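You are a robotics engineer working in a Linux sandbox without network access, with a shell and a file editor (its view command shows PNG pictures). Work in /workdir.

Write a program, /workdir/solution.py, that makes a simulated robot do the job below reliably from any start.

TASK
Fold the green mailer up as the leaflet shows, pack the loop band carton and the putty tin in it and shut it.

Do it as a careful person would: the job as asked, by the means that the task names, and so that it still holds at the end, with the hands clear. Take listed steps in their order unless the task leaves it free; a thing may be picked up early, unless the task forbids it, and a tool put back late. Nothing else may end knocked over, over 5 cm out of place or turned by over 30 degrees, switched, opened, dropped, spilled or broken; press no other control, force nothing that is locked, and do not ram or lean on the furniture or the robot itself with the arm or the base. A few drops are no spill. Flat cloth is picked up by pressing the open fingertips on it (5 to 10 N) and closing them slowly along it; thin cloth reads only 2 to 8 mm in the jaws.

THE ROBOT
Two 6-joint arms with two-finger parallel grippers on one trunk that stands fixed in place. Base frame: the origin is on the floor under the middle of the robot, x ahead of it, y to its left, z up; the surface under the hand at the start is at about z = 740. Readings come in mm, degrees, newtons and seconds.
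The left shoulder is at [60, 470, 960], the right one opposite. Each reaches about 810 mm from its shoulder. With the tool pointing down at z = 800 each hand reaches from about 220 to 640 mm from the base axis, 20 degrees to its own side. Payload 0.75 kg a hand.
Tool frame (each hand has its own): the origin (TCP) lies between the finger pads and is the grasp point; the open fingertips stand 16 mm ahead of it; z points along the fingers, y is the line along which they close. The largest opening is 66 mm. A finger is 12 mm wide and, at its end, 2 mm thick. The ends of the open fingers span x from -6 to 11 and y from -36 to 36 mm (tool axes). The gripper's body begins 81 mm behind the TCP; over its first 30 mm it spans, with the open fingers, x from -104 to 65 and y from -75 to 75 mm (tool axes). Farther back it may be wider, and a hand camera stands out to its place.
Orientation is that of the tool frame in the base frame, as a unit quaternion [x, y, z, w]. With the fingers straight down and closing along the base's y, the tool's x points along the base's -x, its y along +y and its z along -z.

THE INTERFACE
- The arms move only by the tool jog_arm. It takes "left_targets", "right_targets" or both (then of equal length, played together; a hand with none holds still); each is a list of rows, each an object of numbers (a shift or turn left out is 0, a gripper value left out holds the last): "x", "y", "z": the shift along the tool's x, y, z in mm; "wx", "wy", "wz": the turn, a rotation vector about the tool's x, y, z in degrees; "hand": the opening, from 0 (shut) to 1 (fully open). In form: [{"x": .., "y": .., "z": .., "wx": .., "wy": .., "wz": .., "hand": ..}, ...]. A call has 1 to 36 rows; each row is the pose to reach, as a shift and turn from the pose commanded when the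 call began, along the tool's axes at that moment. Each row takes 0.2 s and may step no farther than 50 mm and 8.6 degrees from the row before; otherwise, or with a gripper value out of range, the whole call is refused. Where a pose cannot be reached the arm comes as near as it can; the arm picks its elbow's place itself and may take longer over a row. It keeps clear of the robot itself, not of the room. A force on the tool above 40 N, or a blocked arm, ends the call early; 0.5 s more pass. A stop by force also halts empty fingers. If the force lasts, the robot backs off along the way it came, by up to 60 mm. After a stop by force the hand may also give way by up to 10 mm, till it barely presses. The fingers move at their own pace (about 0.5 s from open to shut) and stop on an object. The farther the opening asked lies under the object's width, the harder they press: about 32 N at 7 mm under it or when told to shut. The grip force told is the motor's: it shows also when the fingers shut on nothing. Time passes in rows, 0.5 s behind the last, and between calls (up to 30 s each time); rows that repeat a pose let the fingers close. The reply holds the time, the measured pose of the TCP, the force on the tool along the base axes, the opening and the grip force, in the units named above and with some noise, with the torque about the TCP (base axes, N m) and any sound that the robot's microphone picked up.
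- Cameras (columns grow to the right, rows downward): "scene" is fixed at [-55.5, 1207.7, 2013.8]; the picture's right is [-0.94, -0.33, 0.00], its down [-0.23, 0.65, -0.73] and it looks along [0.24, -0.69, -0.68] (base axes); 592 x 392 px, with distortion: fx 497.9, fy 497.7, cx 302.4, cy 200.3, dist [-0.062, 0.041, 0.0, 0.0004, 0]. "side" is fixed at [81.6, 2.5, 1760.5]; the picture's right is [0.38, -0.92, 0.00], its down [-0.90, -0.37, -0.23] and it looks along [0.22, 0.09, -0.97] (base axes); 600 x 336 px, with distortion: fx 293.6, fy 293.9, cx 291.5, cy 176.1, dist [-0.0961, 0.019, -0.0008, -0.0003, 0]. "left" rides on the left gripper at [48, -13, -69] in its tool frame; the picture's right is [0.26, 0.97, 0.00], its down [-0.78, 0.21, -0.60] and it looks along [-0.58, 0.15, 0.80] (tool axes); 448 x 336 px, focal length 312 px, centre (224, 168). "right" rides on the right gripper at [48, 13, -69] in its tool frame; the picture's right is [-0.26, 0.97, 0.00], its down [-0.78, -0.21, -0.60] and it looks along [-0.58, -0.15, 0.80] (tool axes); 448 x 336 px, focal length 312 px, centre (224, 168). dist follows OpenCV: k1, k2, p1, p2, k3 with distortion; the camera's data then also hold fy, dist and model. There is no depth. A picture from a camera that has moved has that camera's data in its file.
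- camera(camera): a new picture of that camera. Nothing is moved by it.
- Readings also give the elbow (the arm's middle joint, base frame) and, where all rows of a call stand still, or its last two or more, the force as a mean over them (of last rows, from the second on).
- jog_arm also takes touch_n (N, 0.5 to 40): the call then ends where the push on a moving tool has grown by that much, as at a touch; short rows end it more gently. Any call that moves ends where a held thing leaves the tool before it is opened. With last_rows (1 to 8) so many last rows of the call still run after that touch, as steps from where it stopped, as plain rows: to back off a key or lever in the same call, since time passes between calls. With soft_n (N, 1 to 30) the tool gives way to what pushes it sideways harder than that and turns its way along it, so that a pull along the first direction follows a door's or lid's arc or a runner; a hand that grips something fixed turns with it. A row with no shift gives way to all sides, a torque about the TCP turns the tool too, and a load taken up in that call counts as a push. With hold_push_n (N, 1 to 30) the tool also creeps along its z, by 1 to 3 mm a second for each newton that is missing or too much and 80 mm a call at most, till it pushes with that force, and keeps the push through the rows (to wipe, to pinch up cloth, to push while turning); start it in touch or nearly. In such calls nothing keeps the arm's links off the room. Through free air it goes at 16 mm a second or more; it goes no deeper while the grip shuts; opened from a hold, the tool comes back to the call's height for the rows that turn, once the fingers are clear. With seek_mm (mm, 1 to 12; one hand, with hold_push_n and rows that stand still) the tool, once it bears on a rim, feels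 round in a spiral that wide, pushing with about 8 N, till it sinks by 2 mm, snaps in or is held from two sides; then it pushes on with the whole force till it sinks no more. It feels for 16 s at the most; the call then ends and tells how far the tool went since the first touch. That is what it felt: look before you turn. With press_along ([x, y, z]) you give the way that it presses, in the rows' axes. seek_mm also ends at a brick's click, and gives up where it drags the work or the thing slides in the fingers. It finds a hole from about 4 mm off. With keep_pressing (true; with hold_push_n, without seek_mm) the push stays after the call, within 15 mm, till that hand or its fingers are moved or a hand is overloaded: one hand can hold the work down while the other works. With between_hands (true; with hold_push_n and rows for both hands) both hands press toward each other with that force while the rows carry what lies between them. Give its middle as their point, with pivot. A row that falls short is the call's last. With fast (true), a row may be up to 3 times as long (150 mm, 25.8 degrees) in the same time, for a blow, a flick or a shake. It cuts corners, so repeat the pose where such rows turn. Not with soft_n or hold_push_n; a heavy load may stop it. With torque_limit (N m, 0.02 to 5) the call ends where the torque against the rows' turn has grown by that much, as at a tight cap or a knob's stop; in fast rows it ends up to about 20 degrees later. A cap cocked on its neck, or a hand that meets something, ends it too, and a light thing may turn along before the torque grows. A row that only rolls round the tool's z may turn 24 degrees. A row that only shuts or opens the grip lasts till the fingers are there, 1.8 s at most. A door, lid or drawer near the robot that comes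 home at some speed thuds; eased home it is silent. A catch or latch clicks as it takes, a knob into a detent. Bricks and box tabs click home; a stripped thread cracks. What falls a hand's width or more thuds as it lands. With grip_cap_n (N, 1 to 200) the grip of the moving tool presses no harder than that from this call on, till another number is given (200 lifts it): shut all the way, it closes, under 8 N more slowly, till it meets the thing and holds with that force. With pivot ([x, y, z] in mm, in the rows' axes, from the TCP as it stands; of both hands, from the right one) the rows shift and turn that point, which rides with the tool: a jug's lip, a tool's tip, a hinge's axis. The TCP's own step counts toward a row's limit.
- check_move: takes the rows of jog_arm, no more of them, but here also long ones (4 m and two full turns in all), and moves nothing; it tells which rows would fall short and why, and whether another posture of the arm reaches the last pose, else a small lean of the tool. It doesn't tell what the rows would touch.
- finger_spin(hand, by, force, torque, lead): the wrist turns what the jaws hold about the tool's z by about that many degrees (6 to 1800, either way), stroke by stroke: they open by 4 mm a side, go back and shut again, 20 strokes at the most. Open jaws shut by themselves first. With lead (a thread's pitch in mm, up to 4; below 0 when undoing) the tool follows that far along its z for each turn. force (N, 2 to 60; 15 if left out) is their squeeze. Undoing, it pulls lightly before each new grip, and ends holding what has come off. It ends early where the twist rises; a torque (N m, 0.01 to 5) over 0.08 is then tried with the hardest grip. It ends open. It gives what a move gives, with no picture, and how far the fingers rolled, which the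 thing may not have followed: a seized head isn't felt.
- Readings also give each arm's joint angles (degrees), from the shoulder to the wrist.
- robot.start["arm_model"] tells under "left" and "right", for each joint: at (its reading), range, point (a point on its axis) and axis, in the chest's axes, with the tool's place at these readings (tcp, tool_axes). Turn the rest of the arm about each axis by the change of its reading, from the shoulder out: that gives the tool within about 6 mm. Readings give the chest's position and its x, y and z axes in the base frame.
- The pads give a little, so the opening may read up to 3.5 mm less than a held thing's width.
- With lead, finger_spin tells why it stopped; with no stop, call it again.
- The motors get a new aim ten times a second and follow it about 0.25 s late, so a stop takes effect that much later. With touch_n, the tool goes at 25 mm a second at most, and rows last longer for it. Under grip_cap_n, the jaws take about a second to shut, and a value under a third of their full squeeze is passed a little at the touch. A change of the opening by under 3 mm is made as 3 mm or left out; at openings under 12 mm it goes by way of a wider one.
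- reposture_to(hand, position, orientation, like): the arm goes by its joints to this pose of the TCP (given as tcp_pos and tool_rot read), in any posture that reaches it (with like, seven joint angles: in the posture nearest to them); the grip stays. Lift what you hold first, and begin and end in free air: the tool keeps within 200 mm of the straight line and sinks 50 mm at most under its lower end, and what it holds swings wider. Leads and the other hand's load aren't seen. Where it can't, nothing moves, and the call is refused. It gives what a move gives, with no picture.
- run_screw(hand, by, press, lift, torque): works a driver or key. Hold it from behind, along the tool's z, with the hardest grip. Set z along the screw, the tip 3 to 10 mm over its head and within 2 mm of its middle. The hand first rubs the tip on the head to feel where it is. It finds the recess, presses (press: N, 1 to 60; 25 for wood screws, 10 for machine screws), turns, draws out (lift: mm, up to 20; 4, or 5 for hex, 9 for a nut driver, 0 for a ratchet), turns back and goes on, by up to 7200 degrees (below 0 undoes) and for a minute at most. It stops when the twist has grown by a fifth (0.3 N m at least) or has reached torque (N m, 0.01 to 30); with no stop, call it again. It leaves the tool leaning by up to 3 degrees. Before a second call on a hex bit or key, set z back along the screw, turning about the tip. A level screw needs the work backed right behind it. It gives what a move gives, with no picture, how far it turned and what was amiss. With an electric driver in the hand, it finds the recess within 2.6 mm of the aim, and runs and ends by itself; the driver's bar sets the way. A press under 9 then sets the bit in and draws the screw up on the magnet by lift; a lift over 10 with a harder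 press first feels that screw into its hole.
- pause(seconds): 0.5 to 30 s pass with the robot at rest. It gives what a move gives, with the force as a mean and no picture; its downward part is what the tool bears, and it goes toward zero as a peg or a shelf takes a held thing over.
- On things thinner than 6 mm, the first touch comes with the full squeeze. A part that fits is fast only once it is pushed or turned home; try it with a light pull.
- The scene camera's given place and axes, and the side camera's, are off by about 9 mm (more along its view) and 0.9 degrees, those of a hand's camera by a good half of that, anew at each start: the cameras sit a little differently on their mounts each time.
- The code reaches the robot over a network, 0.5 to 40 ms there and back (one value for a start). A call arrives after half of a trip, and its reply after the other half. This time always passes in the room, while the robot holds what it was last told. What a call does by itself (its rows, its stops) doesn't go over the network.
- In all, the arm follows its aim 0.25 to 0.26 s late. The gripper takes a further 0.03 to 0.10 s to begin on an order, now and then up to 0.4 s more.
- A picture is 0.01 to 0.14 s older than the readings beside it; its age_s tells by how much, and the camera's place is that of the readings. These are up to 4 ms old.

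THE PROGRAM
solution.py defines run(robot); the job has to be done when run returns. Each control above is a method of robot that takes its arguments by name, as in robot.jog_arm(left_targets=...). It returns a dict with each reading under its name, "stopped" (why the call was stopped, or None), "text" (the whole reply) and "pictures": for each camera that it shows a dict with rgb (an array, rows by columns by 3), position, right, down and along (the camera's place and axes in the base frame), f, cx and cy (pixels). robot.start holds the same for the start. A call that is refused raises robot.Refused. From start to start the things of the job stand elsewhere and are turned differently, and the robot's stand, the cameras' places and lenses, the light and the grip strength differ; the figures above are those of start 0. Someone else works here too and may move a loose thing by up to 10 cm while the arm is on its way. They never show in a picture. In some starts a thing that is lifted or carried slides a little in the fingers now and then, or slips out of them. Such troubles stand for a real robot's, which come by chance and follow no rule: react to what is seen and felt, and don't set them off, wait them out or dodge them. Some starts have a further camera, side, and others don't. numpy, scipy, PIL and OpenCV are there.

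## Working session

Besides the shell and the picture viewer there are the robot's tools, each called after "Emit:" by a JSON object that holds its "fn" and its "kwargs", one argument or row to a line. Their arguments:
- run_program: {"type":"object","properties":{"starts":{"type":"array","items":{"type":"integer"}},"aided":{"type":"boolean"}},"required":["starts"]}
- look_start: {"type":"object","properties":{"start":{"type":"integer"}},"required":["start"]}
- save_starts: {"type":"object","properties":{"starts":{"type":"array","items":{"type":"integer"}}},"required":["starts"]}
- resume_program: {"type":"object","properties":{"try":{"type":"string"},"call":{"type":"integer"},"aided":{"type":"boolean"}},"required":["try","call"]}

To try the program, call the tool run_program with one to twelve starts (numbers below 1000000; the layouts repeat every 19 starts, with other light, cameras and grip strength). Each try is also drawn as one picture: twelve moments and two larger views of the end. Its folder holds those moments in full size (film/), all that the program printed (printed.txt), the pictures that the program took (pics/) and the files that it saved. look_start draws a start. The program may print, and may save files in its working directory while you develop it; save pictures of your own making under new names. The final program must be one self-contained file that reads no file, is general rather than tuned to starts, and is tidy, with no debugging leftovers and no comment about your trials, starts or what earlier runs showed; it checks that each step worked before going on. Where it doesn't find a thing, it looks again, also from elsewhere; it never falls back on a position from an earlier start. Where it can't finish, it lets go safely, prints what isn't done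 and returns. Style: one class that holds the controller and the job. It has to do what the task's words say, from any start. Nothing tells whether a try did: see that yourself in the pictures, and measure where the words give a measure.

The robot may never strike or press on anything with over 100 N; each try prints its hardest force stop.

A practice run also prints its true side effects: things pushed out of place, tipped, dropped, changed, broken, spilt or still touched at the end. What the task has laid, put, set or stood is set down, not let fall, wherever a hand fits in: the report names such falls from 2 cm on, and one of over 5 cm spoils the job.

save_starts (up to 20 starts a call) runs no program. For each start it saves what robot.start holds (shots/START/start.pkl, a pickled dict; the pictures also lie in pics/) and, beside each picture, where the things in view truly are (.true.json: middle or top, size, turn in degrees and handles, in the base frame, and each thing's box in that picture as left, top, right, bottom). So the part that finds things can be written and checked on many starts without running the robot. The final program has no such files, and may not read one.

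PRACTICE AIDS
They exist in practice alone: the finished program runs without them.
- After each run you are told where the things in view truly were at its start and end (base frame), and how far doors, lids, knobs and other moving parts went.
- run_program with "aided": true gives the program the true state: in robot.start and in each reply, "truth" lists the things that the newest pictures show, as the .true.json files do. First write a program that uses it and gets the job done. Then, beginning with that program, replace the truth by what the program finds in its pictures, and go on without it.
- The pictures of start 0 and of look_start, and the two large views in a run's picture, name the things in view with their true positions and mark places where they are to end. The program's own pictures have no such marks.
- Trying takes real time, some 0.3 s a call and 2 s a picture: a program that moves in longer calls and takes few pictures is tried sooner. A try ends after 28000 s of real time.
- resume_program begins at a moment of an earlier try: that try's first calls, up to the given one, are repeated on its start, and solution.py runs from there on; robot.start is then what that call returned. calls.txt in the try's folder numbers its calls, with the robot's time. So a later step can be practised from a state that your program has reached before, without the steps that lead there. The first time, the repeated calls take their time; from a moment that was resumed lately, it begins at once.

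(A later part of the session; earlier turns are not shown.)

Emit:
{"fn": "run_program", "kwargs": {
  "starts": [436,446,437,439,440,441,444,448,450,451,453,454]
}}

```text
start 436: the program ran to its end; ended at 850 s after 390 calls; force stops 0; side effects: none; picture: runs/093_start436/film.png
truly, at the start (base frame, mm): green mailer middle [324.0, -86.0, 741.0], turned -78.0 degrees; loop band carton middle [348.0, 343.0, 749.0], turned 99.0 degrees; green mailer inside top [327.0, -85.0, 743.0], turned -78.0 degrees; putty tin middle [562.0, -261.0, 749.0], turned -169.0 degrees; green mailer right outer wall middle [350.0, -213.0, 741.0], turned to 0.0 degrees (shut 90.0, open 0.0); green mailer right back ear middle [439.0, -186.0, 741.0], turned to 0.0 degrees (shut 90.0, open 0.0); green mailer right wall top middle [358.0, -247.0, 741.0], turned to 0.0 degrees (shut 90.0, open 0.0); green mailer back wall middle [415.0, -66.0, 741.0], turned to -0.0 degrees (shut 90.0, open 0.0); green mailer right inner wall middle [365.0, -280.0, 741.0], turned to 0.0 degrees (shut 90.0, open 0.0); green mailer right front ear middle [259.0, -224.0, 741.0], turned to -0.0 degrees (shut 90.0, open 0.0); green mailer right lid wing middle [528.0, -155.0, 741.0], turned to 0.0 degrees (shut 90.0, open 0.0); green mailer front wall middle [233.0, -105.0, 741.0], turned to 0.0 degrees (shut 90.0, open 0.0); green mailer left inner wall middle [282.0, 109.0, 741.0], turned to 0.0 degrees (shut 90.0, open 0.0); green mailer lid middle [504.0, -48.0, 741.0], turned to -0.0 degrees (shut 90.0, open 0.0); green mailer left wall top middle [289.0, 76.0, 741.0], turned to 0.0 degrees (shut 90.0, open 0.0); green mailer left outer wall middle [297.0, 42.0, 741.0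], turned to 0.0 degrees (shut 90.0, open 0.0)
truly, at the end (base frame, mm): green mailer middle [410.0, -6.0, 741.0], turned -91.0 degrees; loop band carton middle [414.0, 32.0, 752.0], turned 0.0 degrees; green mailer inside top [414.0, -6.0, 743.0], turned -91.0 degrees; putty tin middle [400.0, -40.0, 752.0], turned -169.0 degrees; thumb nut middle [450.0, 375.0, 747.0], turned 180.0 degrees; thumb nut middle [450.0, 435.0, 747.0], turned 180.0 degrees; thumb nut middle [510.0, 375.0, 747.0], turned 180.0 degrees; thumb nut middle [510.0, 435.0, 747.0], turned 180.0 degrees; cover rail middle [480.0, 504.0, 744.0], turned 0.0 degrees; cover rail middle [480.0, 560.0, 744.0], turned 0.0 degrees; green mailer right wall top middle [409.0, -101.0, 804.0], turned to 91.3 degrees (shut 90.0, open 0.0); green mailer left wall top middle [411.0, 90.0, 804.0], turned to 91.1 degrees (shut 90.0, open 0.0); green mailer right front ear middle [374.0, -100.0, 772.0], turned to 89.5 degrees (shut 90.0, open 0.0); green mailer right outer wall middle [409.0, -104.0, 773.0], turned to 89.6 degrees (shut 90.0, open 0.0); green mailer right inner wall middle [409.0, -97.0, 773.0], turned to 88.2 degrees (shut 90.0, open 0.0); green mailer right lid wing middle [409.0, -93.0, 779.0], turned to 88.9 degrees (shut 90.0, open 0.0)
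truly, parts that move: green mailer right outer wall turns from 90 (shut) to 0 (open) degrees: 0 at the start, -0.1 to 90.4 on the way, 89.6 at the end; green mailer right back ear turns from 90 (shut) to 0 (open) degrees: 0 at the start, -65.6 to 143.5 on the way, 89.6 at the end; green mailer right wall top turns from 90 (shut) to 0 (open) degrees: 0 at the start, 0 to 98.2 on the way, 91.3 at the end; green mailer back wall turns from 90 (shut) to 0 (open) degrees: -0 at the start, -0.1 to 158.3 on the way, 91.1 at the end; green mailer right inner wall turns from 90 (shut) to 0 (open) degrees: 0 at the start, 0 to 110.8 on the way, 88.2 at the end; green mailer right front ear turns from 90 (shut) to 0 (open) degrees: -0 at the start, -69.9 to 141.4 on the way, 89.5 at the end; green mailer right lid wing turns from 90 (shut) to 0 (open) degrees: 0 at the start, -0.1 to 93.9 on the way, 88.9 at the end; green mailer front wall turns from 90 (shut) to 0 (open) degrees: 0 at the start, 0 to 158.4 on the way, 89.2 at the end
The mailer is folded, packed and shut.

start 446: the program ran to its end; ended at 850 s after 424 calls; force stops 0; side effects: none; picture: runs/093_start446/film.png
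truly, at the start (base frame, mm): green mailer middle [272.0, -114.0, 741.0], turned -96.0 degrees; loop band carton middle [332.0, 306.0, 749.0], turned -82.0 degrees; green mailer inside top [276.0, -114.0, 743.0], turned -96.0 degrees; putty tin middle [398.0, -368.0, 749.0], turned -52.0 degrees; green mailer left wall top middle [289.0, 50.0, 741.0], turned to 0.0 degrees (shut 90.0, open 0.0); green mailer left back ear middle [376.0, -1.0, 741.0], turned to 0.0 degrees (shut 90.0, open 0.0); green mailer left inner wall middle [293.0, 84.0, 741.0], turned to 0.0 degrees (shut 90.0, open 0.0); green mailer left outer wall middle [286.0, 16.0, 741.0], turned to 0.0 degrees (shut 90.0, open 0.0); green mailer left lid wing middle [468.0, -23.0, 741.0], turned to 0.0 degrees (shut 90.0, open 0.0); green mailer left front ear middle [194.0, 17.0, 741.0], turned to -0.0 degrees (shut 90.0, open 0.0); green mailer back wall middle [365.0, -123.0, 741.0], turned to -0.0 degrees (shut 90.0, open 0.0); green mailer right lid wing middle [445.0, -243.0, 741.0], turned to 0.0 degrees (shut 90.0, open 0.0); green mailer right back ear middle [351.0, -245.0, 741.0], turned to 0.0 degrees (shut 90.0, open 0.0); green mailer lid middle [456.0, -133.0, 741.0], turned to -0.0 degrees (shut 90.0, open 0.0); green mailer front wall middle [180.0, -104.0, 741.0], turned to 0.0 degrees (shut 90.0, open 0.0); green mailer right wall top middle [255.0, -278.0, 741.0], turned to 0.0 degrees (shut 90.0, open 0.0)
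truly, at the end (base frame, mm): green mailer middle [403.0, -1.0, 741.0], turned -91.0 degrees; loop band carton middle [405.0, 35.0, 752.0], turned 180.0 degrees; green mailer inside top [407.0, -1.0, 743.0], turned -91.0 degrees; putty tin middle [588.0, -311.0, 749.0], turned -22.0 degrees; thumb nut middle [400.0, 385.0, 747.0], turned 180.0 degrees; thumb nut middle [400.0, 325.0, 747.0], turned 180.0 degrees; cover rail middle [430.0, 454.0, 744.0], turned 0.0 degrees; thumb nut middle [460.0, 385.0, 747.0], turned 180.0 degrees; thumb nut middle [460.0, 325.0, 747.0], turned 180.0 degrees; cover rail middle [430.0, 510.0, 744.0], turned 0.0 degrees; green mailer right lid wing middle [464.0, -112.0, 865.0], turned to 0.7 degrees (shut 90.0, open 0.0); green mailer left lid wing middle [468.0, 109.0, 865.0], turned to -1.8 degrees (shut 90.0, open 0.0); green mailer right wall top middle [402.0, -96.0, 805.0], turned to 90.2 degrees (shut 90.0, open 0.0); green mailer left wall top middle [404.0, 95.0, 805.0], turned to 90.2 degrees (shut 90.0, open 0.0); green mailer right outer wall middle [402.0, -99.0, 773.0], turned to 89.6 degrees (shut 90.0, open 0.0); green mailer left front ear middle [370.0, 95.0, 772.0], turned to 89.5 degrees (shut 90.0, open 0.0)
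truly, parts that move: green mailer left wall top turns from 90 (shut) to 0 (open) degrees: 0 at the start, 0 to 98.4 on the way, 90.2 at the end; green mailer left back ear turns from 90 (shut) to 0 (open) degrees: 0 at the start, -51.2 to 140.8 on the way, 89.5 at the end; green mailer left inner wall turns from 90 (shut) to 0 (open) degrees: 0 at the start, -0.1 to 110.2 on the way, 89.1 at the end; green mailer left outer wall turns from 90 (shut) to 0 (open) degrees: 0 at the start, 0 to 90.4 on the way, 89.6 at the end; green mailer left lid wing turns from 90 (shut) to 0 (open) degrees: 0 at the start, -26.6 to 45.4 on the way, -1.8 at the end; green mailer left front ear turns from 90 (shut) to 0 (open) degrees: -0 at the start, -63.7 to 142.8 on the way, 89.5 at the end; green mailer back wall turns from 90 (shut) to 0 (open) degrees: -0 at the start, -0.1 to 154 on the way, 89.3 at the end; green mailer right lid wing turns from 90 (shut) to 0 (open) degrees: 0 at the start, 0 to 1.1 on the way, 0.7 at the end
Stopped: the putty tin is not packed. Not done: pack the carton and the tin; shut the lid; take the hands away.

start 437: the program ran to its end; ended at 830 s after 387 calls; force stops 0; side effects: none; picture: runs/093_start437/film.png
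truly, at the start (base frame, mm): green mailer middle [348.0, 68.0, 741.0], turned -107.0 degrees; loop band carton middle [416.0, 370.0, 749.0], turned 153.0 degrees; green mailer inside top [352.0, 67.0, 743.0], turned -107.0 degrees; putty tin middle [296.0, -256.0, 749.0], turned 154.0 degrees; green mailer right outer wall middle [311.0, -56.0, 741.0], turned to 0.0 degrees (shut 90.0, open 0.0); green mailer right wall top middle [301.0, -90.0, 741.0], turned to 0.0 degrees (shut 90.0, open 0.0); green mailer right back ear middle [401.0, -76.0, 741.0], turned to 0.0 degrees (shut 90.0, open 0.0); green mailer right inner wall middle [291.0, -123.0, 741.0], turned to 0.0 degrees (shut 90.0, open 0.0); green mailer right front ear middle [225.0, -23.0, 741.0], turned to -0.0 degrees (shut 90.0, open 0.0); green mailer back wall middle [438.0, 41.0, 741.0], turned to -0.0 degrees (shut 90.0, open 0.0); green mailer right lid wing middle [494.0, -91.0, 741.0], turned to 0.0 degrees (shut 90.0, open 0.0); green mailer left wall top middle [396.0, 226.0, 741.0], turned to 0.0 degrees (shut 90.0, open 0.0); green mailer left front ear middle [296.0, 212.0, 741.0], turned to -0.0 degrees (shut 90.0, open 0.0); green mailer left outer wall middle [386.0, 193.0, 741.0], turned to 0.0 degrees (shut 90.0, open 0.0); green mailer left inner wall middle [406.0, 259.0, 741.0], turned to 0.0 degrees (shut 90.0, open 0.0); green mailer front wall middle [259.0, 95.0, 741.0], turned to 0.0 degrees (shut 90.0, open 0.0)
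truly, at the end (base frame, mm): green mailer middle [404.0, -1.0, 741.0], turned -91.0 degrees; loop band carton middle [407.0, 36.0, 752.0], turned -1.0 degrees; green mailer inside top [408.0, -1.0, 743.0], turned -91.0 degrees; putty tin middle [392.0, -35.0, 752.0], turned -177.0 degrees; thumb nut middle [450.0, 475.0, 747.0], turned 180.0 degrees; thumb nut middle [450.0, 535.0, 747.0], turned 180.0 degrees; thumb nut middle [510.0, 475.0, 747.0], turned 180.0 degrees; thumb nut middle [510.0, 535.0, 747.0], turned 180.0 degrees; cover rail middle [480.0, 604.0, 744.0], turned 0.0 degrees; green mailer right wall top middle [403.0, -96.0, 804.0], turned to 90.6 degrees (shut 90.0, open 0.0); green mailer left wall top middle [406.0, 94.0, 804.0], turned to 91.5 degrees (shut 90.0, open 0.0); green mailer right front ear middle [368.0, -96.0, 772.0], turned to 89.5 degrees (shut 90.0, open 0.0); green mailer right outer wall middle [403.0, -100.0, 773.0], turned to 89.6 degrees (shut 90.0, open 0.0); green mailer left front ear middle [371.0, 95.0, 772.0], turned to 89.5 degrees (shut 90.0, open 0.0); green mailer right inner wall middle [403.0, -93.0, 773.0], turned to 88.9 degrees (shut 90.0, open 0.0); green mailer right lid wing middle [404.0, -89.0, 779.0], turned to 88.9 degrees (shut 90.0, open 0.0)
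truly, parts that move: green mailer right outer wall turns from 90 (shut) to 0 (open) degrees: 0 at the start, -0.1 to 90.4 on the way, 89.6 at the end; green mailer right wall top turns from 90 (shut) to 0 (open) degrees: 0 at the start, 0 to 98.4 on the way, 90.6 at the end; green mailer right back ear turns from 90 (shut) to 0 (open) degrees: 0 at the start, -63 to 148.5 on the way, 89.5 at the end; green mailer right inner wall turns from 90 (shut) to 0 (open) degrees: 0 at the start, 0 to 109.7 on the way, 88.9 at the end; green mailer right front ear turns from 90 (shut) to 0 (open) degrees: -0 at the start, -58.6 to 142 on the way, 89.5 at the end; green mailer back wall turns from 90 (shut) to 0 (open) degrees: -0 at the start, -0 to 157.5 on the way, 90.8 at the end; green mailer right lid wing turns from 90 (shut) to 0 (open) degrees: 0 at the start, 0 to 93.4 on the way, 88.9 at the end; green mailer left wall top turns from 90 (shut) to 0 (open) degrees: 0 at the start, 0 to 98.5 on the way, 91.5 at the end
The mailer is folded, packed and shut.

start 439: the program ran to its end; ended at 825 s after 385 calls; force stops 0; side effects: none; picture: runs/093_start439/film.png
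truly, at the start (base frame, mm): green mailer middle [350.0, 25.0, 741.0], turned -124.0 degrees; loop band carton middle [395.0, 333.0, 749.0], turned 117.0 degrees; green mailer inside top [353.0, 22.0, 743.0], turned -124.0 degrees; putty tin middle [337.0, -236.0, 749.0], turned -42.0 degrees; green mailer right outer wall middle [277.0, -83.0, 741.0], turned to 0.0 degrees (shut 90.0, open 0.0); green mailer right wall top middle [257.0, -112.0, 741.0], turned to 0.0 degrees (shut 90.0, open 0.0); green mailer right inner wall middle [238.0, -140.0, 741.0], turned to 0.0 degrees (shut 90.0, open 0.0); green mailer right front ear middle [205.0, -25.0, 741.0], turned to -0.0 degrees (shut 90.0, open 0.0); green mailer right back ear middle [357.0, -128.0, 741.0], turned to 0.0 degrees (shut 90.0, open 0.0); green mailer front wall middle [273.0, 77.0, 741.0], turned to 0.0 degrees (shut 90.0, open 0.0); green mailer back wall middle [427.0, -28.0, 741.0], turned to -0.0 degrees (shut 90.0, open 0.0); green mailer right lid wing middle [441.0, -171.0, 741.0], turned to 0.0 degrees (shut 90.0, open 0.0); green mailer lid middle [503.0, -79.0, 741.0], turned to -0.0 degrees (shut 90.0, open 0.0); green mailer left outer wall middle [423.0, 132.0, 741.0], turned to 0.0 degrees (shut 90.0, open 0.0); green mailer left front ear middle [343.0, 177.0, 741.0], turned to -0.0 degrees (shut 90.0, open 0.0); green mailer left back ear middle [495.0, 74.0, 741.0], turned to 0.0 degrees (shut 90.0, open 0.0)
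truly, at the end (base frame, mm): green mailer middle [403.0, -1.0, 741.0], turned -91.0 degrees; loop band carton middle [407.0, 36.0, 752.0], turned -1.0 degrees; green mailer inside top [407.0, -1.0, 743.0], turned -91.0 degrees; putty tin middle [393.0, -37.0, 752.0], turned -73.0 degrees; thumb nut middle [450.0, 425.0, 747.0], turned 180.0 degrees; thumb nut middle [450.0, 485.0, 747.0], turned 180.0 degrees; thumb nut middle [510.0, 425.0, 747.0], turned 180.0 degrees; thumb nut middle [510.0, 485.0, 747.0], turned 180.0 degrees; cover rail middle [480.0, 554.0, 744.0], turned 0.0 degrees; cover rail middle [480.0, 610.0, 744.0], turned 0.0 degrees; green mailer right wall top middle [402.0, -96.0, 804.0], turned to 90.6 degrees (shut 90.0, open 0.0); green mailer left wall top middle [404.0, 94.0, 804.0], turned to 91.6 degrees (shut 90.0, open 0.0); green mailer right front ear middle [368.0, -96.0, 772.0], turned to 89.5 degrees (shut 90.0, open 0.0); green mailer right outer wall middle [402.0, -99.0, 773.0], turned to 89.6 degrees (shut 90.0, open 0.0); green mailer right inner wall middle [402.0, -93.0, 773.0], turned to 89.5 degrees (shut 90.0, open 0.0); green mailer right lid wing middle [403.0, -89.0, 779.0], turned to 88.2 degrees (shut 90.0, open 0.0)
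truly, parts that move: green mailer right outer wall turns from 90 (shut) to 0 (open) degrees: 0 at the start, -0.1 to 90.4 on the way, 89.6 at the end; green mailer right wall top turns from 90 (shut) to 0 (open) degrees: 0 at the start, 0 to 98.2 on the way, 90.6 at the end; green mailer right inner wall turns from 90 (shut) to 0 (open) degrees: 0 at the start, 0 to 110.9 on the way, 89.5 at the end; green mailer right front ear turns from 90 (shut) to 0 (open) degrees: -0 at the start, -68.8 to 140.4 on the way, 89.5 at the end; green mailer right back ear turns from 90 (shut) to 0 (open) degrees: 0 at the start, -67.4 to 147.6 on the way, 89.6 at the end; green mailer front wall turns from 90 (shut) to 0 (open) degrees: 0 at the start, 0 to 158.1 on the way, 89.2 at the end; green mailer back wall turns from 90 (shut) to 0 (open) degrees: -0 at the start, -0 to 158.8 on the way, 91.1 at the end; green mailer right lid wing turns from 90 (shut) to 0 (open) degrees: 0 at the start, -0.1 to 93.4 on the way, 88.2 at the end
The mailer is folded, packed and shut.

start 440: the program ran to its end; ended at 852 s after 399 calls; force stops 0; side effects: none; picture: runs/093_start440/film.png
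truly, at the start (base frame, mm): green mailer middle [319.0, 31.0, 741.0], turned -70.0 degrees; loop band carton middle [475.0, 318.0, 749.0], turned -75.0 degrees; green mailer inside top [323.0, 32.0, 743.0], turned -70.0 degrees; putty tin middle [238.0, -265.0, 749.0], turned -142.0 degrees; green mailer right wall top middle [375.0, -124.0, 741.0], turned to 0.0 degrees (shut 90.0, open 0.0); green mailer right outer wall middle [363.0, -91.0, 741.0], turned to 0.0 degrees (shut 90.0, open 0.0); green mailer right front ear middle [274.0, -115.0, 741.0], turned to -0.0 degrees (shut 90.0, open 0.0); green mailer right inner wall middle [387.0, -156.0, 741.0], turned to 0.0 degrees (shut 90.0, open 0.0); green mailer left back ear middle [363.0, 177.0, 741.0], turned to 0.0 degrees (shut 90.0, open 0.0); green mailer left wall top middle [262.0, 186.0, 741.0], turned to 0.0 degrees (shut 90.0, open 0.0); green mailer left inner wall middle [251.0, 218.0, 741.0], turned to 0.0 degrees (shut 90.0, open 0.0); green mailer left outer wall middle [274.0, 153.0, 741.0], turned to 0.0 degrees (shut 90.0, open 0.0); green mailer left lid wing middle [455.0, 198.0, 741.0], turned to 0.0 degrees (shut 90.0, open 0.0); green mailer right back ear middle [447.0, -53.0, 741.0], turned to 0.0 degrees (shut 90.0, open 0.0); green mailer front wall middle [232.0, -1.0, 741.0], turned to 0.0 degrees (shut 90.0, open 0.0); green mailer back wall middle [406.0, 63.0, 741.0], turned to -0.0 degrees (shut 90.0, open 0.0)
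truly, at the end (base frame, mm): green mailer middle [404.0, -2.0, 741.0], turned -90.0 degrees; loop band carton middle [405.0, 35.0, 752.0], turned 180.0 degrees; green mailer inside top [408.0, -2.0, 743.0], turned -90.0 degrees; putty tin middle [393.0, -37.0, 752.0], turned 99.0 degrees; thumb nut middle [400.0, 475.0, 747.0], turned 180.0 degrees; thumb nut middle [460.0, 475.0, 747.0], turned 180.0 degrees; thumb nut middle [400.0, 535.0, 747.0], turned 180.0 degrees; thumb nut middle [460.0, 535.0, 747.0], turned 180.0 degrees; cover rail middle [430.0, 604.0, 744.0], turned 0.0 degrees; green mailer right wall top middle [405.0, -97.0, 804.0], turned to 93.4 degrees (shut 90.0, open 0.0); green mailer left wall top middle [404.0, 93.0, 804.0], turned to 92.2 degrees (shut 90.0, open 0.0); cover rail middle [430.0, 660.0, 744.0], turned 0.0 degrees; green mailer right front ear middle [370.0, -97.0, 772.0], turned to 89.5 degrees (shut 90.0, open 0.0); green mailer right outer wall middle [405.0, -101.0, 773.0], turned to 89.6 degrees (shut 90.0, open 0.0); green mailer left front ear middle [369.0, 93.0, 772.0], turned to 89.5 degrees (shut 90.0, open 0.0); green mailer left outer wall middle [404.0, 97.0, 773.0], turned to 89.6 degrees (shut 90.0, open 0.0)
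truly, parts that move: green mailer right wall top turns from 90 (shut) to 0 (open) degrees: 0 at the start, 0 to 98.2 on the way, 93.4 at the end; green mailer right outer wall turns from 90 (shut) to 0 (open) degrees: 0 at the start, -0.1 to 90.4 on the way, 89.6 at the end; green mailer right front ear turns from 90 (shut) to 0 (open) degrees: -0 at the start, -65.4 to 143.6 on the way, 89.5 at the end; green mailer right inner wall turns from 90 (shut) to 0 (open) degrees: 0 at the start, 0 to 109.5 on the way, 86.3 at the end; green mailer left back ear turns from 90 (shut) to 0 (open) degrees: 0 at the start, -58.4 to 140.4 on the way, 89.6 at the end; green mailer left wall top turns from 90 (shut) to 0 (open) degrees: 0 at the start, 0 to 98.3 on the way, 92.2 at the end; green mailer left inner wall turns from 90 (shut) to 0 (open) degrees: 0 at the start, 0 to 106.7 on the way, 87.2 at the end; green mailer left outer wall turns from 90 (shut) to 0 (open) degrees: 0 at the start, -0.1 to 90.4 on the way, 89.6 at the end
The mailer is folded, packed and shut.

start 441: the program ran to its end; ended at 809 s after 364 calls; force stops 0; side effects: none; picture: runs/093_start441/film.png
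truly, at the start (base frame, mm): green mailer middle [273.0, 41.0, 741.0], turned -88.0 degrees; loop band carton middle [268.0, 416.0, 749.0], turned 51.0 degrees; green mailer inside top [277.0, 41.0, 743.0], turned -88.0 degrees; putty tin middle [453.0, -277.0, 749.0], turned -178.0 degrees; green mailer right outer wall middle [278.0, -89.0, 741.0], turned to 0.0 degrees (shut 90.0, open 0.0); green mailer right wall top middle [279.0, -124.0, 741.0], turned to 0.0 degrees (shut 90.0, open 0.0); green mailer left back ear middle [360.0, 166.0, 741.0], turned to 0.0 degrees (shut 90.0, open 0.0); green mailer right back ear middle [369.0, -78.0, 741.0], turned to 0.0 degrees (shut 90.0, open 0.0); green mailer right front ear middle [186.0, -85.0, 741.0], turned to -0.0 degrees (shut 90.0, open 0.0); green mailer left lid wing middle [454.0, 158.0, 741.0], turned to 0.0 degrees (shut 90.0, open 0.0); green mailer left inner wall middle [266.0, 240.0, 741.0], turned to 0.0 degrees (shut 90.0, open 0.0); green mailer right inner wall middle [280.0, -158.0, 741.0], turned to 0.0 degrees (shut 90.0, open 0.0); green mailer back wall middle [366.0, 44.0, 741.0], turned to -0.0 degrees (shut 90.0, open 0.0); green mailer front wall middle [180.0, 37.0, 741.0], turned to 0.0 degrees (shut 90.0, open 0.0); green mailer left wall top middle [267.0, 206.0, 741.0], turned to 0.0 degrees (shut 90.0, open 0.0); thumb nut middle [400.0, 475.0, 747.0], turned 180.0 degrees
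truly, at the end (base frame, mm): green mailer middle [402.0, -3.0, 741.0], turned -91.0 degrees; loop band carton middle [405.0, 31.0, 752.0], turned 179.0 degrees; green mailer inside top [406.0, -4.0, 743.0], turned -91.0 degrees; putty tin middle [392.0, -39.0, 752.0], turned -179.0 degrees; thumb nut middle [400.0, 475.0, 747.0], turned 180.0 degrees; thumb nut middle [460.0, 475.0, 747.0], turned 180.0 degrees; thumb nut middle [400.0, 535.0, 747.0], turned 180.0 degrees; thumb nut middle [460.0, 535.0, 747.0], turned 180.0 degrees; cover rail middle [430.0, 604.0, 744.0], turned 0.0 degrees; green mailer right wall top middle [400.0, -99.0, 804.0], turned to 93.1 degrees (shut 90.0, open 0.0); green mailer left wall top middle [404.0, 92.0, 805.0], turned to 89.1 degrees (shut 90.0, open 0.0); cover rail middle [430.0, 660.0, 744.0], turned 0.0 degrees; green mailer left front ear middle [370.0, 92.0, 772.0], turned to 89.5 degrees (shut 90.0, open 0.0); green mailer right outer wall middle [400.0, -102.0, 773.0], turned to 89.6 degrees (shut 90.0, open 0.0); green mailer right front ear middle [366.0, -98.0, 772.0], turned to 89.5 degrees (shut 90.0, open 0.0); green mailer left outer wall middle [404.0, 95.0, 773.0], turned to 89.6 degrees (shut 90.0, open 0.0)
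truly, parts that move: green mailer right outer wall turns from 90 (shut) to 0 (open) degrees: 0 at the start, -0.1 to 90.4 on the way, 89.6 at the end; green mailer right wall top turns from 90 (shut) to 0 (open) degrees: 0 at the start, 0 to 98.2 on the way, 93.1 at the end; green mailer left back ear turns from 90 (shut) to 0 (open) degrees: 0 at the start, -62.7 to 146.1 on the way, 89.6 at the end; green mailer right back ear turns from 90 (shut) to 0 (open) degrees: 0 at the start, -62.7 to 142.6 on the way, 89.6 at the end; green mailer right front ear turns from 90 (shut) to 0 (open) degrees: -0 at the start, -56.7 to 141.4 on the way, 89.5 at the end; green mailer left lid wing turns from 90 (shut) to 0 (open) degrees: 0 at the start, -29.1 to 93.7 on the way, 89 at the end; green mailer left inner wall turns from 90 (shut) to 0 (open) degrees: 0 at the start, 0 to 108.5 on the way, 90.2 at the end; green mailer right inner wall turns from 90 (shut) to 0 (open) degrees: 0 at the start, 0 to 111.3 on the way, 86.2 at the end
The mailer is folded, packed and shut.

start 444: the program ran to its end; ended at 873 s after 408 calls; force stops 0; side effects: none; picture: runs/093_start444/film.png
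truly, at the start (base frame, mm): green mailer middle [256.0, 30.0, 741.0], turned -66.0 degrees; loop band carton middle [318.0, 348.0, 749.0], turned 154.0 degrees; green mailer inside top [260.0, 31.0, 743.0], turned -66.0 degrees; putty tin middle [349.0, -255.0, 749.0], turned 149.0 degrees; green mailer right wall top middle [324.0, -121.0, 741.0], turned to 0.0 degrees (shut 90.0, open 0.0); green mailer right outer wall middle [310.0, -89.0, 741.0], turned to 0.0 degrees (shut 90.0, open 0.0); green mailer right inner wall middle [338.0, -152.0, 741.0], turned to 0.0 degrees (shut 90.0, open 0.0); green mailer right back ear middle [390.0, -44.0, 741.0], turned to 0.0 degrees (shut 90.0, open 0.0); green mailer left lid wing middle [380.0, 207.0, 741.0], turned to 0.0 degrees (shut 90.0, open 0.0); green mailer right front ear middle [223.0, -120.0, 741.0], turned to -0.0 degrees (shut 90.0, open 0.0); green mailer lid middle [424.0, 106.0, 741.0], turned to -0.0 degrees (shut 90.0, open 0.0); green mailer left back ear middle [289.0, 179.0, 741.0], turned to 0.0 degrees (shut 90.0, open 0.0); green mailer tuck flap middle [504.0, 142.0, 741.0], turned to -0.0 degrees (shut 90.0, open 0.0); green mailer back wall middle [341.0, 68.0, 741.0], turned to -0.0 degrees (shut 90.0, open 0.0); green mailer right lid wing middle [470.0, 5.0, 741.0], turned to 0.0 degrees (shut 90.0, open 0.0); green mailer front wall middle [172.0, -8.0, 741.0], turned to 0.0 degrees (shut 90.0, open 0.0)
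truly, at the end (base frame, mm): green mailer middle [393.0, -4.0, 741.0], turned -92.0 degrees; loop band carton middle [399.0, 32.0, 752.0], turned 178.0 degrees; green mailer inside top [397.0, -5.0, 743.0], turned -92.0 degrees; putty tin middle [384.0, -39.0, 752.0], turned 147.0 degrees; thumb nut middle [400.0, 425.0, 747.0], turned 180.0 degrees; thumb nut middle [400.0, 485.0, 747.0], turned 180.0 degrees; thumb nut middle [460.0, 425.0, 747.0], turned 180.0 degrees; thumb nut middle [460.0, 485.0, 747.0], turned 180.0 degrees; cover rail middle [430.0, 554.0, 744.0], turned 0.0 degrees; cover rail middle [430.0, 610.0, 744.0], turned 0.0 degrees; green mailer right wall top middle [391.0, -100.0, 804.0], turned to 90.7 degrees (shut 90.0, open 0.0); green mailer left wall top middle [396.0, 91.0, 805.0], turned to 89.8 degrees (shut 90.0, open 0.0); green mailer right outer wall middle [391.0, -103.0, 773.0], turned to 89.6 degrees (shut 90.0, open 0.0); green mailer right front ear middle [357.0, -99.0, 772.0], turned to 89.5 degrees (shut 90.0, open 0.0); green mailer left outer wall middle [396.0, 94.0, 773.0], turned to 89.6 degrees (shut 90.0, open 0.0); green mailer right inner wall middle [391.0, -96.0, 773.0], turned to 89.0 degrees (shut 90.0, open 0.0)
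truly, parts that move: green mailer right wall top turns from 90 (shut) to 0 (open) degrees: 0 at the start, 0 to 96.5 on the way, 90.7 at the end; green mailer right outer wall turns from 90 (shut) to 0 (open) degrees: 0 at the start, -0.1 to 90.4 on the way, 89.6 at the end; green mailer right inner wall turns from 90 (shut) to 0 (open) degrees: 0 at the start, 0 to 111.9 on the way, 89 at the end; green mailer right back ear turns from 90 (shut) to 0 (open) degrees: 0 at the start, -61.6 to 147 on the way, 89.6 at the end; green mailer left lid wing turns from 90 (shut) to 0 (open) degrees: 0 at the start, -28.2 to 93.2 on the way, 89 at the end; green mailer right front ear turns from 90 (shut) to 0 (open) degrees: -0 at the start, -66.3 to 142.1 on the way, 89.5 at the end; green mailer lid turns from 90 (shut) to 0 (open) degrees: -0 at the start, -1.8 to 91.3 on the way, 91.3 at the end; green mailer left back ear turns from 90 (shut) to 0 (open) degrees: 0 at the start, -61.6 to 142.2 on the way, 89.6 at the end
The mailer is folded, packed and shut.

start 448: the program ran to its end; ended at 874 s after 422 calls; force stops 0; side effects: none; picture: runs/093_start448/film.png
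truly, at the start (base frame, mm): green mailer middle [296.0, -4.0, 741.0], turned -88.0 degrees; loop band carton middle [330.0, 305.0, 749.0], turned 8.0 degrees; green mailer inside top [300.0, -4.0, 743.0], turned -88.0 degrees; putty tin middle [463.0, -272.0, 749.0], turned -71.0 degrees; green mailer left wall top middle [289.0, 161.0, 741.0], turned to 0.0 degrees (shut 90.0, open 0.0); green mailer left outer wall middle [290.0, 126.0, 741.0], turned to 0.0 degrees (shut 90.0, open 0.0); green mailer left inner wall middle [287.0, 195.0, 741.0], turned to 0.0 degrees (shut 90.0, open 0.0); green mailer left back ear middle [382.0, 122.0, 741.0], turned to 0.0 degrees (shut 90.0, open 0.0); green mailer left front ear middle [199.0, 115.0, 741.0], turned to -0.0 degrees (shut 90.0, open 0.0); green mailer right outer wall middle [301.0, -134.0, 741.0], turned to 0.0 degrees (shut 90.0, open 0.0); green mailer right wall top middle [303.0, -168.0, 741.0], turned to 0.0 degrees (shut 90.0, open 0.0); green mailer right inner wall middle [304.0, -203.0, 741.0], turned to 0.0 degrees (shut 90.0, open 0.0); green mailer right back ear middle [393.0, -122.0, 741.0], turned to 0.0 degrees (shut 90.0, open 0.0); green mailer left lid wing middle [476.0, 114.0, 741.0], turned to 0.0 degrees (shut 90.0, open 0.0); green mailer back wall middle [389.0, 0.0, 741.0], turned to -0.0 degrees (shut 90.0, open 0.0); green mailer right front ear middle [210.0, -130.0, 741.0], turned to -0.0 degrees (shut 90.0, open 0.0)
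truly, at the end (base frame, mm): green mailer middle [395.0, -6.0, 741.0], turned -90.0 degrees; loop band carton middle [397.0, 31.0, 752.0], turned 179.0 degrees; green mailer inside top [399.0, -6.0, 743.0], turned -90.0 degrees; putty tin middle [383.0, -41.0, 752.0], turned -73.0 degrees; thumb nut middle [400.0, 375.0, 747.0], turned 180.0 degrees; thumb nut middle [400.0, 435.0, 747.0], turned 180.0 degrees; thumb nut middle [460.0, 375.0, 747.0], turned 180.0 degrees; thumb nut middle [460.0, 435.0, 747.0], turned 180.0 degrees; cover rail middle [430.0, 504.0, 744.0], turned 0.0 degrees; cover rail middle [430.0, 560.0, 744.0], turned 0.0 degrees; green mailer right wall top middle [395.0, -101.0, 805.0], turned to 90.1 degrees (shut 90.0, open 0.0); green mailer left wall top middle [395.0, 89.0, 804.0], turned to 91.3 degrees (shut 90.0, open 0.0); green mailer right outer wall middle [395.0, -105.0, 773.0], turned to 89.6 degrees (shut 90.0, open 0.0); green mailer right front ear middle [360.0, -101.0, 772.0], turned to 89.5 degrees (shut 90.0, open 0.0); green mailer right inner wall middle [395.0, -97.0, 773.0], turned to 89.3 degrees (shut 90.0, open 0.0); green mailer right lid wing middle [395.0, -93.0, 779.0], turned to 88.9 degrees (shut 90.0, open 0.0)
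truly, parts that move: green mailer left wall top turns from 90 (shut) to 0 (open) degrees: 0 at the start, 0 to 98.4 on the way, 91.3 at the end; green mailer left outer wall turns from 90 (shut) to 0 (open) degrees: 0 at the start, 0 to 90.4 on the way, 89.6 at the end; green mailer left inner wall turns from 90 (shut) to 0 (open) degrees: 0 at the start, 0 to 109.8 on the way, 88.1 at the end; green mailer left back ear turns from 90 (shut) to 0 (open) degrees: 0 at the start, -62.7 to 144.5 on the way, 89.6 at the end; green mailer left front ear turns from 90 (shut) to 0 (open) degrees: -0 at the start, -61.4 to 142.2 on the way, 89.5 at the end; green mailer right outer wall turns from 90 (shut) to 0 (open) degrees: 0 at the start, 0 to 90.4 on the way, 89.6 at the end; green mailer right wall top turns from 90 (shut) to 0 (open) degrees: 0 at the start, 0 to 98.3 on the way, 90.1 at the end; green mailer right inner wall turns from 90 (shut) to 0 (open) degrees: 0 at the start, 0 to 110.6 on the way, 89.3 at the end
The mailer is folded, packed and shut.

start 450: the program ran to its end; ended at 833 s after 390 calls; force stops 0; side effects: none; picture: runs/093_start450/film.png
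truly, at the start (base frame, mm): green mailer middle [306.0, 11.0, 741.0], turned -74.0 degrees; loop band carton middle [222.0, 337.0, 749.0], turned -33.0 degrees; green mailer inside top [310.0, 12.0, 743.0], turned -74.0 degrees; putty tin middle [533.0, -242.0, 749.0], turned -162.0 degrees; green mailer left lid wing middle [453.0, 169.0, 741.0], turned to 0.0 degrees (shut 90.0, open 0.0); green mailer left back ear middle [360.0, 154.0, 741.0], turned to 0.0 degrees (shut 90.0, open 0.0); green mailer left inner wall middle [250.0, 202.0, 741.0], turned to 0.0 degrees (shut 90.0, open 0.0); green mailer left wall top middle [260.0, 170.0, 741.0], turned to 0.0 degrees (shut 90.0, open 0.0); green mailer lid middle [483.0, 63.0, 741.0], turned to -0.0 degrees (shut 90.0, open 0.0); green mailer left outer wall middle [269.0, 136.0, 741.0], turned to 0.0 degrees (shut 90.0, open 0.0); thumb nut middle [460.0, 475.0, 747.0], turned 180.0 degrees; thumb nut middle [400.0, 475.0, 747.0], turned 180.0 degrees; green mailer tuck flap middle [567.0, 87.0, 741.0], turned to -0.0 degrees (shut 90.0, open 0.0); green mailer back wall middle [395.0, 37.0, 741.0], turned to -0.0 degrees (shut 90.0, open 0.0); thumb nut middle [460.0, 535.0, 747.0], turned 180.0 degrees; thumb nut middle [400.0, 535.0, 747.0], turned 180.0 degrees
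truly, at the end (base frame, mm): green mailer middle [404.0, 1.0, 741.0], turned -91.0 degrees; loop band carton middle [405.0, 37.0, 752.0], turned 178.0 degrees; green mailer inside top [408.0, 1.0, 743.0], turned -91.0 degrees; putty tin middle [391.0, -34.0, 752.0], turned -167.0 degrees; thumb nut middle [400.0, 475.0, 747.0], turned 180.0 degrees; thumb nut middle [460.0, 475.0, 747.0], turned 180.0 degrees; thumb nut middle [400.0, 535.0, 747.0], turned 180.0 degrees; thumb nut middle [460.0, 535.0, 747.0], turned 180.0 degrees; cover rail middle [430.0, 604.0, 744.0], turned 0.0 degrees; green mailer right wall top middle [402.0, -94.0, 804.0], turned to 90.9 degrees (shut 90.0, open 0.0); green mailer left wall top middle [405.0, 96.0, 804.0], turned to 93.7 degrees (shut 90.0, open 0.0); cover rail middle [430.0, 660.0, 744.0], turned 0.0 degrees; green mailer right front ear middle [368.0, -94.0, 772.0], turned to 89.5 degrees (shut 90.0, open 0.0); green mailer right outer wall middle [402.0, -98.0, 773.0], turned to 89.6 degrees (shut 90.0, open 0.0); green mailer left front ear middle [371.0, 96.0, 772.0], turned to 89.5 degrees (shut 90.0, open 0.0); green mailer left outer wall middle [405.0, 99.0, 773.0], turned to 89.6 degrees (shut 90.0, open 0.0)
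truly, parts that move: green mailer left lid wing turns from 90 (shut) to 0 (open) degrees: 0 at the start, -26.9 to 93.6 on the way, 89 at the end; green mailer left back ear turns from 90 (shut) to 0 (open) degrees: 0 at the start, -62.9 to 142.4 on the way, 89.6 at the end; green mailer left inner wall turns from 90 (shut) to 0 (open) degrees: 0 at the start, -0.1 to 110.4 on the way, 85.6 at the end; green mailer left wall top turns from 90 (shut) to 0 (open) degrees: 0 at the start, -0.1 to 98.5 on the way, 93.7 at the end; green mailer lid turns from 90 (shut) to 0 (open) degrees: -0 at the start, -2.2 to 91.1 on the way, 91.1 at the end; green mailer left outer wall turns from 90 (shut) to 0 (open) degrees: 0 at the start, 0 to 90.4 on the way, 89.6 at the end; green mailer tuck flap turns from 90 (shut) to 0 (open) degrees: -0 at the start, -0 to 119.7 on the way, 88.5 at the end; green mailer back wall turns from 90 (shut) to 0 (open) degrees: -0 at the start, -0.1 to 157.5 on the way, 91.1 at the end
The mailer is folded, packed and shut.

start 451: the program ran to its end; ended at 771 s after 348 calls; force stops 0; side effects: none; picture: runs/093_start451/film.png
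truly, at the start (base frame, mm): green mailer middle [281.0, 88.0, 741.0], turned -109.0 degrees; loop band carton middle [303.0, 402.0, 749.0], turned -133.0 degrees; green mailer inside top [285.0, 87.0, 743.0], turned -109.0 degrees; putty tin middle [317.0, -344.0, 749.0], turned 56.0 degrees; green mailer right back ear middle [328.0, -57.0, 741.0], turned to 0.0 degrees (shut 90.0, open 0.0); green mailer right lid wing middle [421.0, -77.0, 741.0], turned to 0.0 degrees (shut 90.0, open 0.0); green mailer back wall middle [370.0, 58.0, 741.0], turned to -0.0 degrees (shut 90.0, open 0.0); green mailer right outer wall middle [239.0, -35.0, 741.0], turned to 0.0 degrees (shut 90.0, open 0.0); green mailer right wall top middle [228.0, -67.0, 741.0], turned to 0.0 degrees (shut 90.0, open 0.0); thumb nut middle [460.0, 475.0, 747.0], turned 180.0 degrees; green mailer lid middle [456.0, 28.0, 741.0], turned to -0.0 degrees (shut 90.0, open 0.0); thumb nut middle [400.0, 475.0, 747.0], turned 180.0 degrees; green mailer left inner wall middle [347.0, 277.0, 741.0], turned to 0.0 degrees (shut 90.0, open 0.0); green mailer right inner wall middle [216.0, -100.0, 741.0], turned to 0.0 degrees (shut 90.0, open 0.0); green mailer left wall top middle [335.0, 244.0, 741.0], turned to 0.0 degrees (shut 90.0, open 0.0); thumb nut middle [460.0, 535.0, 747.0], turned 180.0 degrees
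truly, at the end (base frame, mm): green mailer middle [407.0, -10.0, 741.0], turned -89.0 degrees; loop band carton middle [411.0, 27.0, 752.0], turned 179.0 degrees; green mailer inside top [411.0, -10.0, 743.0], turned -89.0 degrees; putty tin middle [396.0, -46.0, 752.0], turned 117.0 degrees; thumb nut middle [400.0, 475.0, 747.0], turned 180.0 degrees; thumb nut middle [460.0, 475.0, 747.0], turned 180.0 degrees; thumb nut middle [400.0, 535.0, 747.0], turned 180.0 degrees; thumb nut middle [460.0, 535.0, 747.0], turned 180.0 degrees; cover rail middle [430.0, 604.0, 744.0], turned 0.0 degrees; green mailer right wall top middle [408.0, -105.0, 804.0], turned to 91.4 degrees (shut 90.0, open 0.0); green mailer left wall top middle [406.0, 85.0, 805.0], turned to 89.9 degrees (shut 90.0, open 0.0); cover rail middle [430.0, 660.0, 744.0], turned 0.0 degrees; green mailer right outer wall middle [408.0, -108.0, 773.0], turned to 89.6 degrees (shut 90.0, open 0.0); green mailer right inner wall middle [408.0, -101.0, 773.0], turned to 88.0 degrees (shut 90.0, open 0.0); green mailer right lid wing middle [408.0, -97.0, 779.0], turned to 89.0 degrees (shut 90.0, open 0.0); green mailer right back ear middle [441.0, -105.0, 771.0], turned to 89.6 degrees (shut 90.0, open 0.0)
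truly, parts that move: green mailer right back ear turns from 90 (shut) to 0 (open) degrees: 0 at the start, -67.1 to 146.9 on the way, 89.6 at the end; green mailer right lid wing turns from 90 (shut) to 0 (open) degrees: 0 at the start, 0 to 93.4 on the way, 89 at the end; green mailer back wall turns from 90 (shut) to 0 (open) degrees: -0 at the start, -0 to 158.8 on the way, 90.9 at the end; green mailer right outer wall turns from 90 (shut) to 0 (open) degrees: 0 at the start, -0.1 to 90.4 on the way, 89.6 at the end; green mailer right wall top turns from 90 (shut) to 0 (open) degrees: 0 at the start, 0 to 97.9 on the way, 91.4 at the end; green mailer lid turns from 90 (shut) to 0 (open) degrees: -0 at the start, -4.3 to 91.3 on the way, 91.3 at the end; green mailer left inner wall turns from 90 (shut) to 0 (open) degrees: 0 at the start, 0 to 108.4 on the way, 89.5 at the end; green mailer right inner wall turns from 90 (shut) to 0 (open) degrees: 0 at the start, 0 to 111.5 on the way, 88 at the end
The mailer is folded, packed and shut.

start 453: the program ran to its end; ended at 885 s after 411 calls; force stops 0; side effects: none; picture: runs/093_start453/film.png
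truly, at the start (base frame, mm): green mailer middle [311.0, -11.0, 741.0], turned -88.0 degrees; loop band carton middle [234.0, 358.0, 749.0], turned -5.0 degrees; green mailer inside top [315.0, -11.0, 743.0], turned -88.0 degrees; putty tin middle [430.0, -255.0, 749.0], turned 87.0 degrees; green mailer left back ear middle [399.0, 114.0, 741.0], turned to 0.0 degrees (shut 90.0, open 0.0); green mailer left inner wall middle [305.0, 188.0, 741.0], turned to 0.0 degrees (shut 90.0, open 0.0); green mailer left wall top middle [306.0, 154.0, 741.0], turned to 0.0 degrees (shut 90.0, open 0.0); green mailer left outer wall middle [307.0, 119.0, 741.0], turned to 0.0 degrees (shut 90.0, open 0.0); green mailer left lid wing middle [493.0, 105.0, 741.0], turned to 0.0 degrees (shut 90.0, open 0.0); green mailer left front ear middle [216.0, 109.0, 741.0], turned to -0.0 degrees (shut 90.0, open 0.0); green mailer back wall middle [404.0, -8.0, 741.0], turned to -0.0 degrees (shut 90.0, open 0.0); green mailer right front ear middle [222.0, -136.0, 741.0], turned to -0.0 degrees (shut 90.0, open 0.0); green mailer right outer wall middle [314.0, -141.0, 741.0], turned to 0.0 degrees (shut 90.0, open 0.0); green mailer right wall top middle [315.0, -176.0, 741.0], turned to 0.0 degrees (shut 90.0, open 0.0); green mailer front wall middle [218.0, -13.0, 741.0], turned to 0.0 degrees (shut 90.0, open 0.0); green mailer lid middle [495.0, -6.0, 741.0], turned to -0.0 degrees (shut 90.0, open 0.0)
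truly, at the end (base frame, mm): green mailer middle [401.0, -11.0, 741.0], turned -91.0 degrees; loop band carton middle [404.0, 26.0, 752.0], turned 179.0 degrees; green mailer inside top [405.0, -11.0, 743.0], turned -91.0 degrees; putty tin middle [391.0, -45.0, 752.0], turned 31.0 degrees; thumb nut middle [400.0, 425.0, 747.0], turned 180.0 degrees; thumb nut middle [400.0, 485.0, 747.0], turned 180.0 degrees; thumb nut middle [460.0, 425.0, 747.0], turned 180.0 degrees; thumb nut middle [460.0, 485.0, 747.0], turned 180.0 degrees; cover rail middle [430.0, 554.0, 744.0], turned 0.0 degrees; cover rail middle [430.0, 610.0, 744.0], turned 0.0 degrees; green mailer right wall top middle [400.0, -106.0, 804.0], turned to 90.7 degrees (shut 90.0, open 0.0); green mailer left wall top middle [402.0, 84.0, 804.0], turned to 94.9 degrees (shut 90.0, open 0.0); green mailer right front ear middle [366.0, -106.0, 772.0], turned to 89.5 degrees (shut 90.0, open 0.0); green mailer right outer wall middle [400.0, -109.0, 773.0], turned to 89.6 degrees (shut 90.0, open 0.0); green mailer right inner wall middle [400.0, -102.0, 773.0], turned to 88.6 degrees (shut 90.0, open 0.0); green mailer right lid wing middle [401.0, -98.0, 779.0], turned to 89.0 degrees (shut 90.0, open 0.0)
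truly, parts that move: green mailer left back ear turns from 90 (shut) to 0 (open) degrees: 0 at the start, -58.1 to 143.9 on the way, 89.6 at the end; green mailer left inner wall turns from 90 (shut) to 0 (open) degrees: 0 at the start, 0 to 107.6 on the way, 85.5 at the end; green mailer left wall top turns from 90 (shut) to 0 (open) degrees: 0 at the start, 0 to 98.3 on the way, 94.9 at the end; green mailer left outer wall turns from 90 (shut) to 0 (open) degrees: 0 at the start, -0.1 to 90.4 on the way, 89.6 at the end; green mailer left lid wing turns from 90 (shut) to 0 (open) degrees: 0 at the start, -26 to 93.9 on the way, 88 at the end; green mailer left front ear turns from 90 (shut) to 0 (open) degrees: -0 at the start, -69.5 to 141.2 on the way, 89.5 at the end; green mailer back wall turns from 90 (shut) to 0 (open) degrees: -0 at the start, -0 to 156 on the way, 90.9 at the end; green mailer right front ear turns from 90 (shut) to 0 (open) degrees: -0 at the start, -69.5 to 140.6 on the way, 89.5 at the end
The mailer is folded, packed and shut.

start 454: the program ran to its end; ended at 847 s after 387 calls; force stops 0; side effects: none; picture: runs/093_start454/film.png
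truly, at the start (base frame, mm): green mailer middle [337.0, 22.0, 741.0], turned -129.0 degrees; loop band carton middle [335.0, 343.0, 749.0], turned -140.0 degrees; green mailer inside top [341.0, 20.0, 743.0], turned -129.0 degrees; putty tin middle [423.0, -277.0, 749.0], turned -29.0 degrees; green mailer right back ear middle [332.0, -131.0, 741.0], turned to 0.0 degrees (shut 90.0, open 0.0); green mailer right outer wall middle [256.0, -79.0, 741.0], turned to 0.0 degrees (shut 90.0, open 0.0); green mailer right wall top middle [234.0, -106.0, 741.0], turned to 0.0 degrees (shut 90.0, open 0.0); green mailer right lid wing middle [413.0, -180.0, 741.0], turned to 0.0 degrees (shut 90.0, open 0.0); green mailer right inner wall middle [213.0, -133.0, 741.0], turned to 0.0 degrees (shut 90.0, open 0.0); green mailer back wall middle [410.0, -36.0, 741.0], turned to -0.0 degrees (shut 90.0, open 0.0); green mailer left front ear middle [343.0, 175.0, 741.0], turned to -0.0 degrees (shut 90.0, open 0.0); green mailer front wall middle [265.0, 80.0, 741.0], turned to 0.0 degrees (shut 90.0, open 0.0); green mailer lid middle [481.0, -93.0, 741.0], turned to -0.0 degrees (shut 90.0, open 0.0); green mailer left outer wall middle [419.0, 124.0, 741.0], turned to 0.0 degrees (shut 90.0, open 0.0); green mailer right front ear middle [189.0, -16.0, 741.0], turned to -0.0 degrees (shut 90.0, open 0.0); green mailer left wall top middle [441.0, 151.0, 741.0], turned to 0.0 degrees (shut 90.0, open 0.0)
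truly, at the end (base frame, mm): green mailer middle [405.0, -8.0, 741.0], turned -90.0 degrees; loop band carton middle [406.0, 27.0, 752.0], turned -1.0 degrees; green mailer inside top [409.0, -8.0, 743.0], turned -90.0 degrees; putty tin middle [392.0, -43.0, 752.0], turned 1.0 degrees; thumb nut middle [450.0, 475.0, 747.0], turned 180.0 degrees; thumb nut middle [450.0, 535.0, 747.0], turned 180.0 degrees; thumb nut middle [510.0, 475.0, 747.0], turned 180.0 degrees; thumb nut middle [510.0, 535.0, 747.0], turned 180.0 degrees; cover rail middle [480.0, 604.0, 744.0], turned 0.0 degrees; green mailer right wall top middle [405.0, -103.0, 804.0], turned to 91.2 degrees (shut 90.0, open 0.0); green mailer left wall top middle [405.0, 87.0, 804.0], turned to 91.1 degrees (shut 90.0, open 0.0); green mailer right front ear middle [371.0, -103.0, 772.0], turned to 89.5 degrees (shut 90.0, open 0.0); green mailer right outer wall middle [405.0, -107.0, 773.0], turned to 89.6 degrees (shut 90.0, open 0.0); green mailer right inner wall middle [405.0, -100.0, 773.0], turned to 88.2 degrees (shut 90.0, open 0.0); green mailer right lid wing middle [405.0, -96.0, 779.0], turned to 89.0 degrees (shut 90.0, open 0.0); green mailer right back ear middle [439.0, -103.0, 771.0], turned to 89.6 degrees (shut 90.0, open 0.0)
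truly, parts that move: green mailer right back ear turns from 90 (shut) to 0 (open) degrees: 0 at the start, -63.9 to 147.9 on the way, 89.6 at the end; green mailer right outer wall turns from 90 (shut) to 0 (open) degrees: 0 at the start, -0.1 to 90.4 on the way, 89.6 at the end; green mailer right wall top turns from 90 (shut) to 0 (open) degrees: 0 at the start, 0 to 98.3 on the way, 91.2 at the end; green mailer right lid wing turns from 90 (shut) to 0 (open) degrees: 0 at the start, 0 to 93.5 on the way, 89 at the end; green mailer right inner wall turns from 90 (shut) to 0 (open) degrees: 0 at the start, 0 to 100.3 on the way, 88.2 at the end; green mailer back wall turns from 90 (shut) to 0 (open) degrees: -0 at the start, -0 to 157.7 on the way, 91.2 at the end; green mailer left front ear turns from 90 (shut) to 0 (open) degrees: -0 at the start, -71.5 to 141.5 on the way, 89.5 at the end; green mailer front wall turns from 90 (shut) to 0 (open) degrees: 0 at the start, 0 to 158.9 on the way, 89.2 at the end
The mailer is folded, packed and shut.
```

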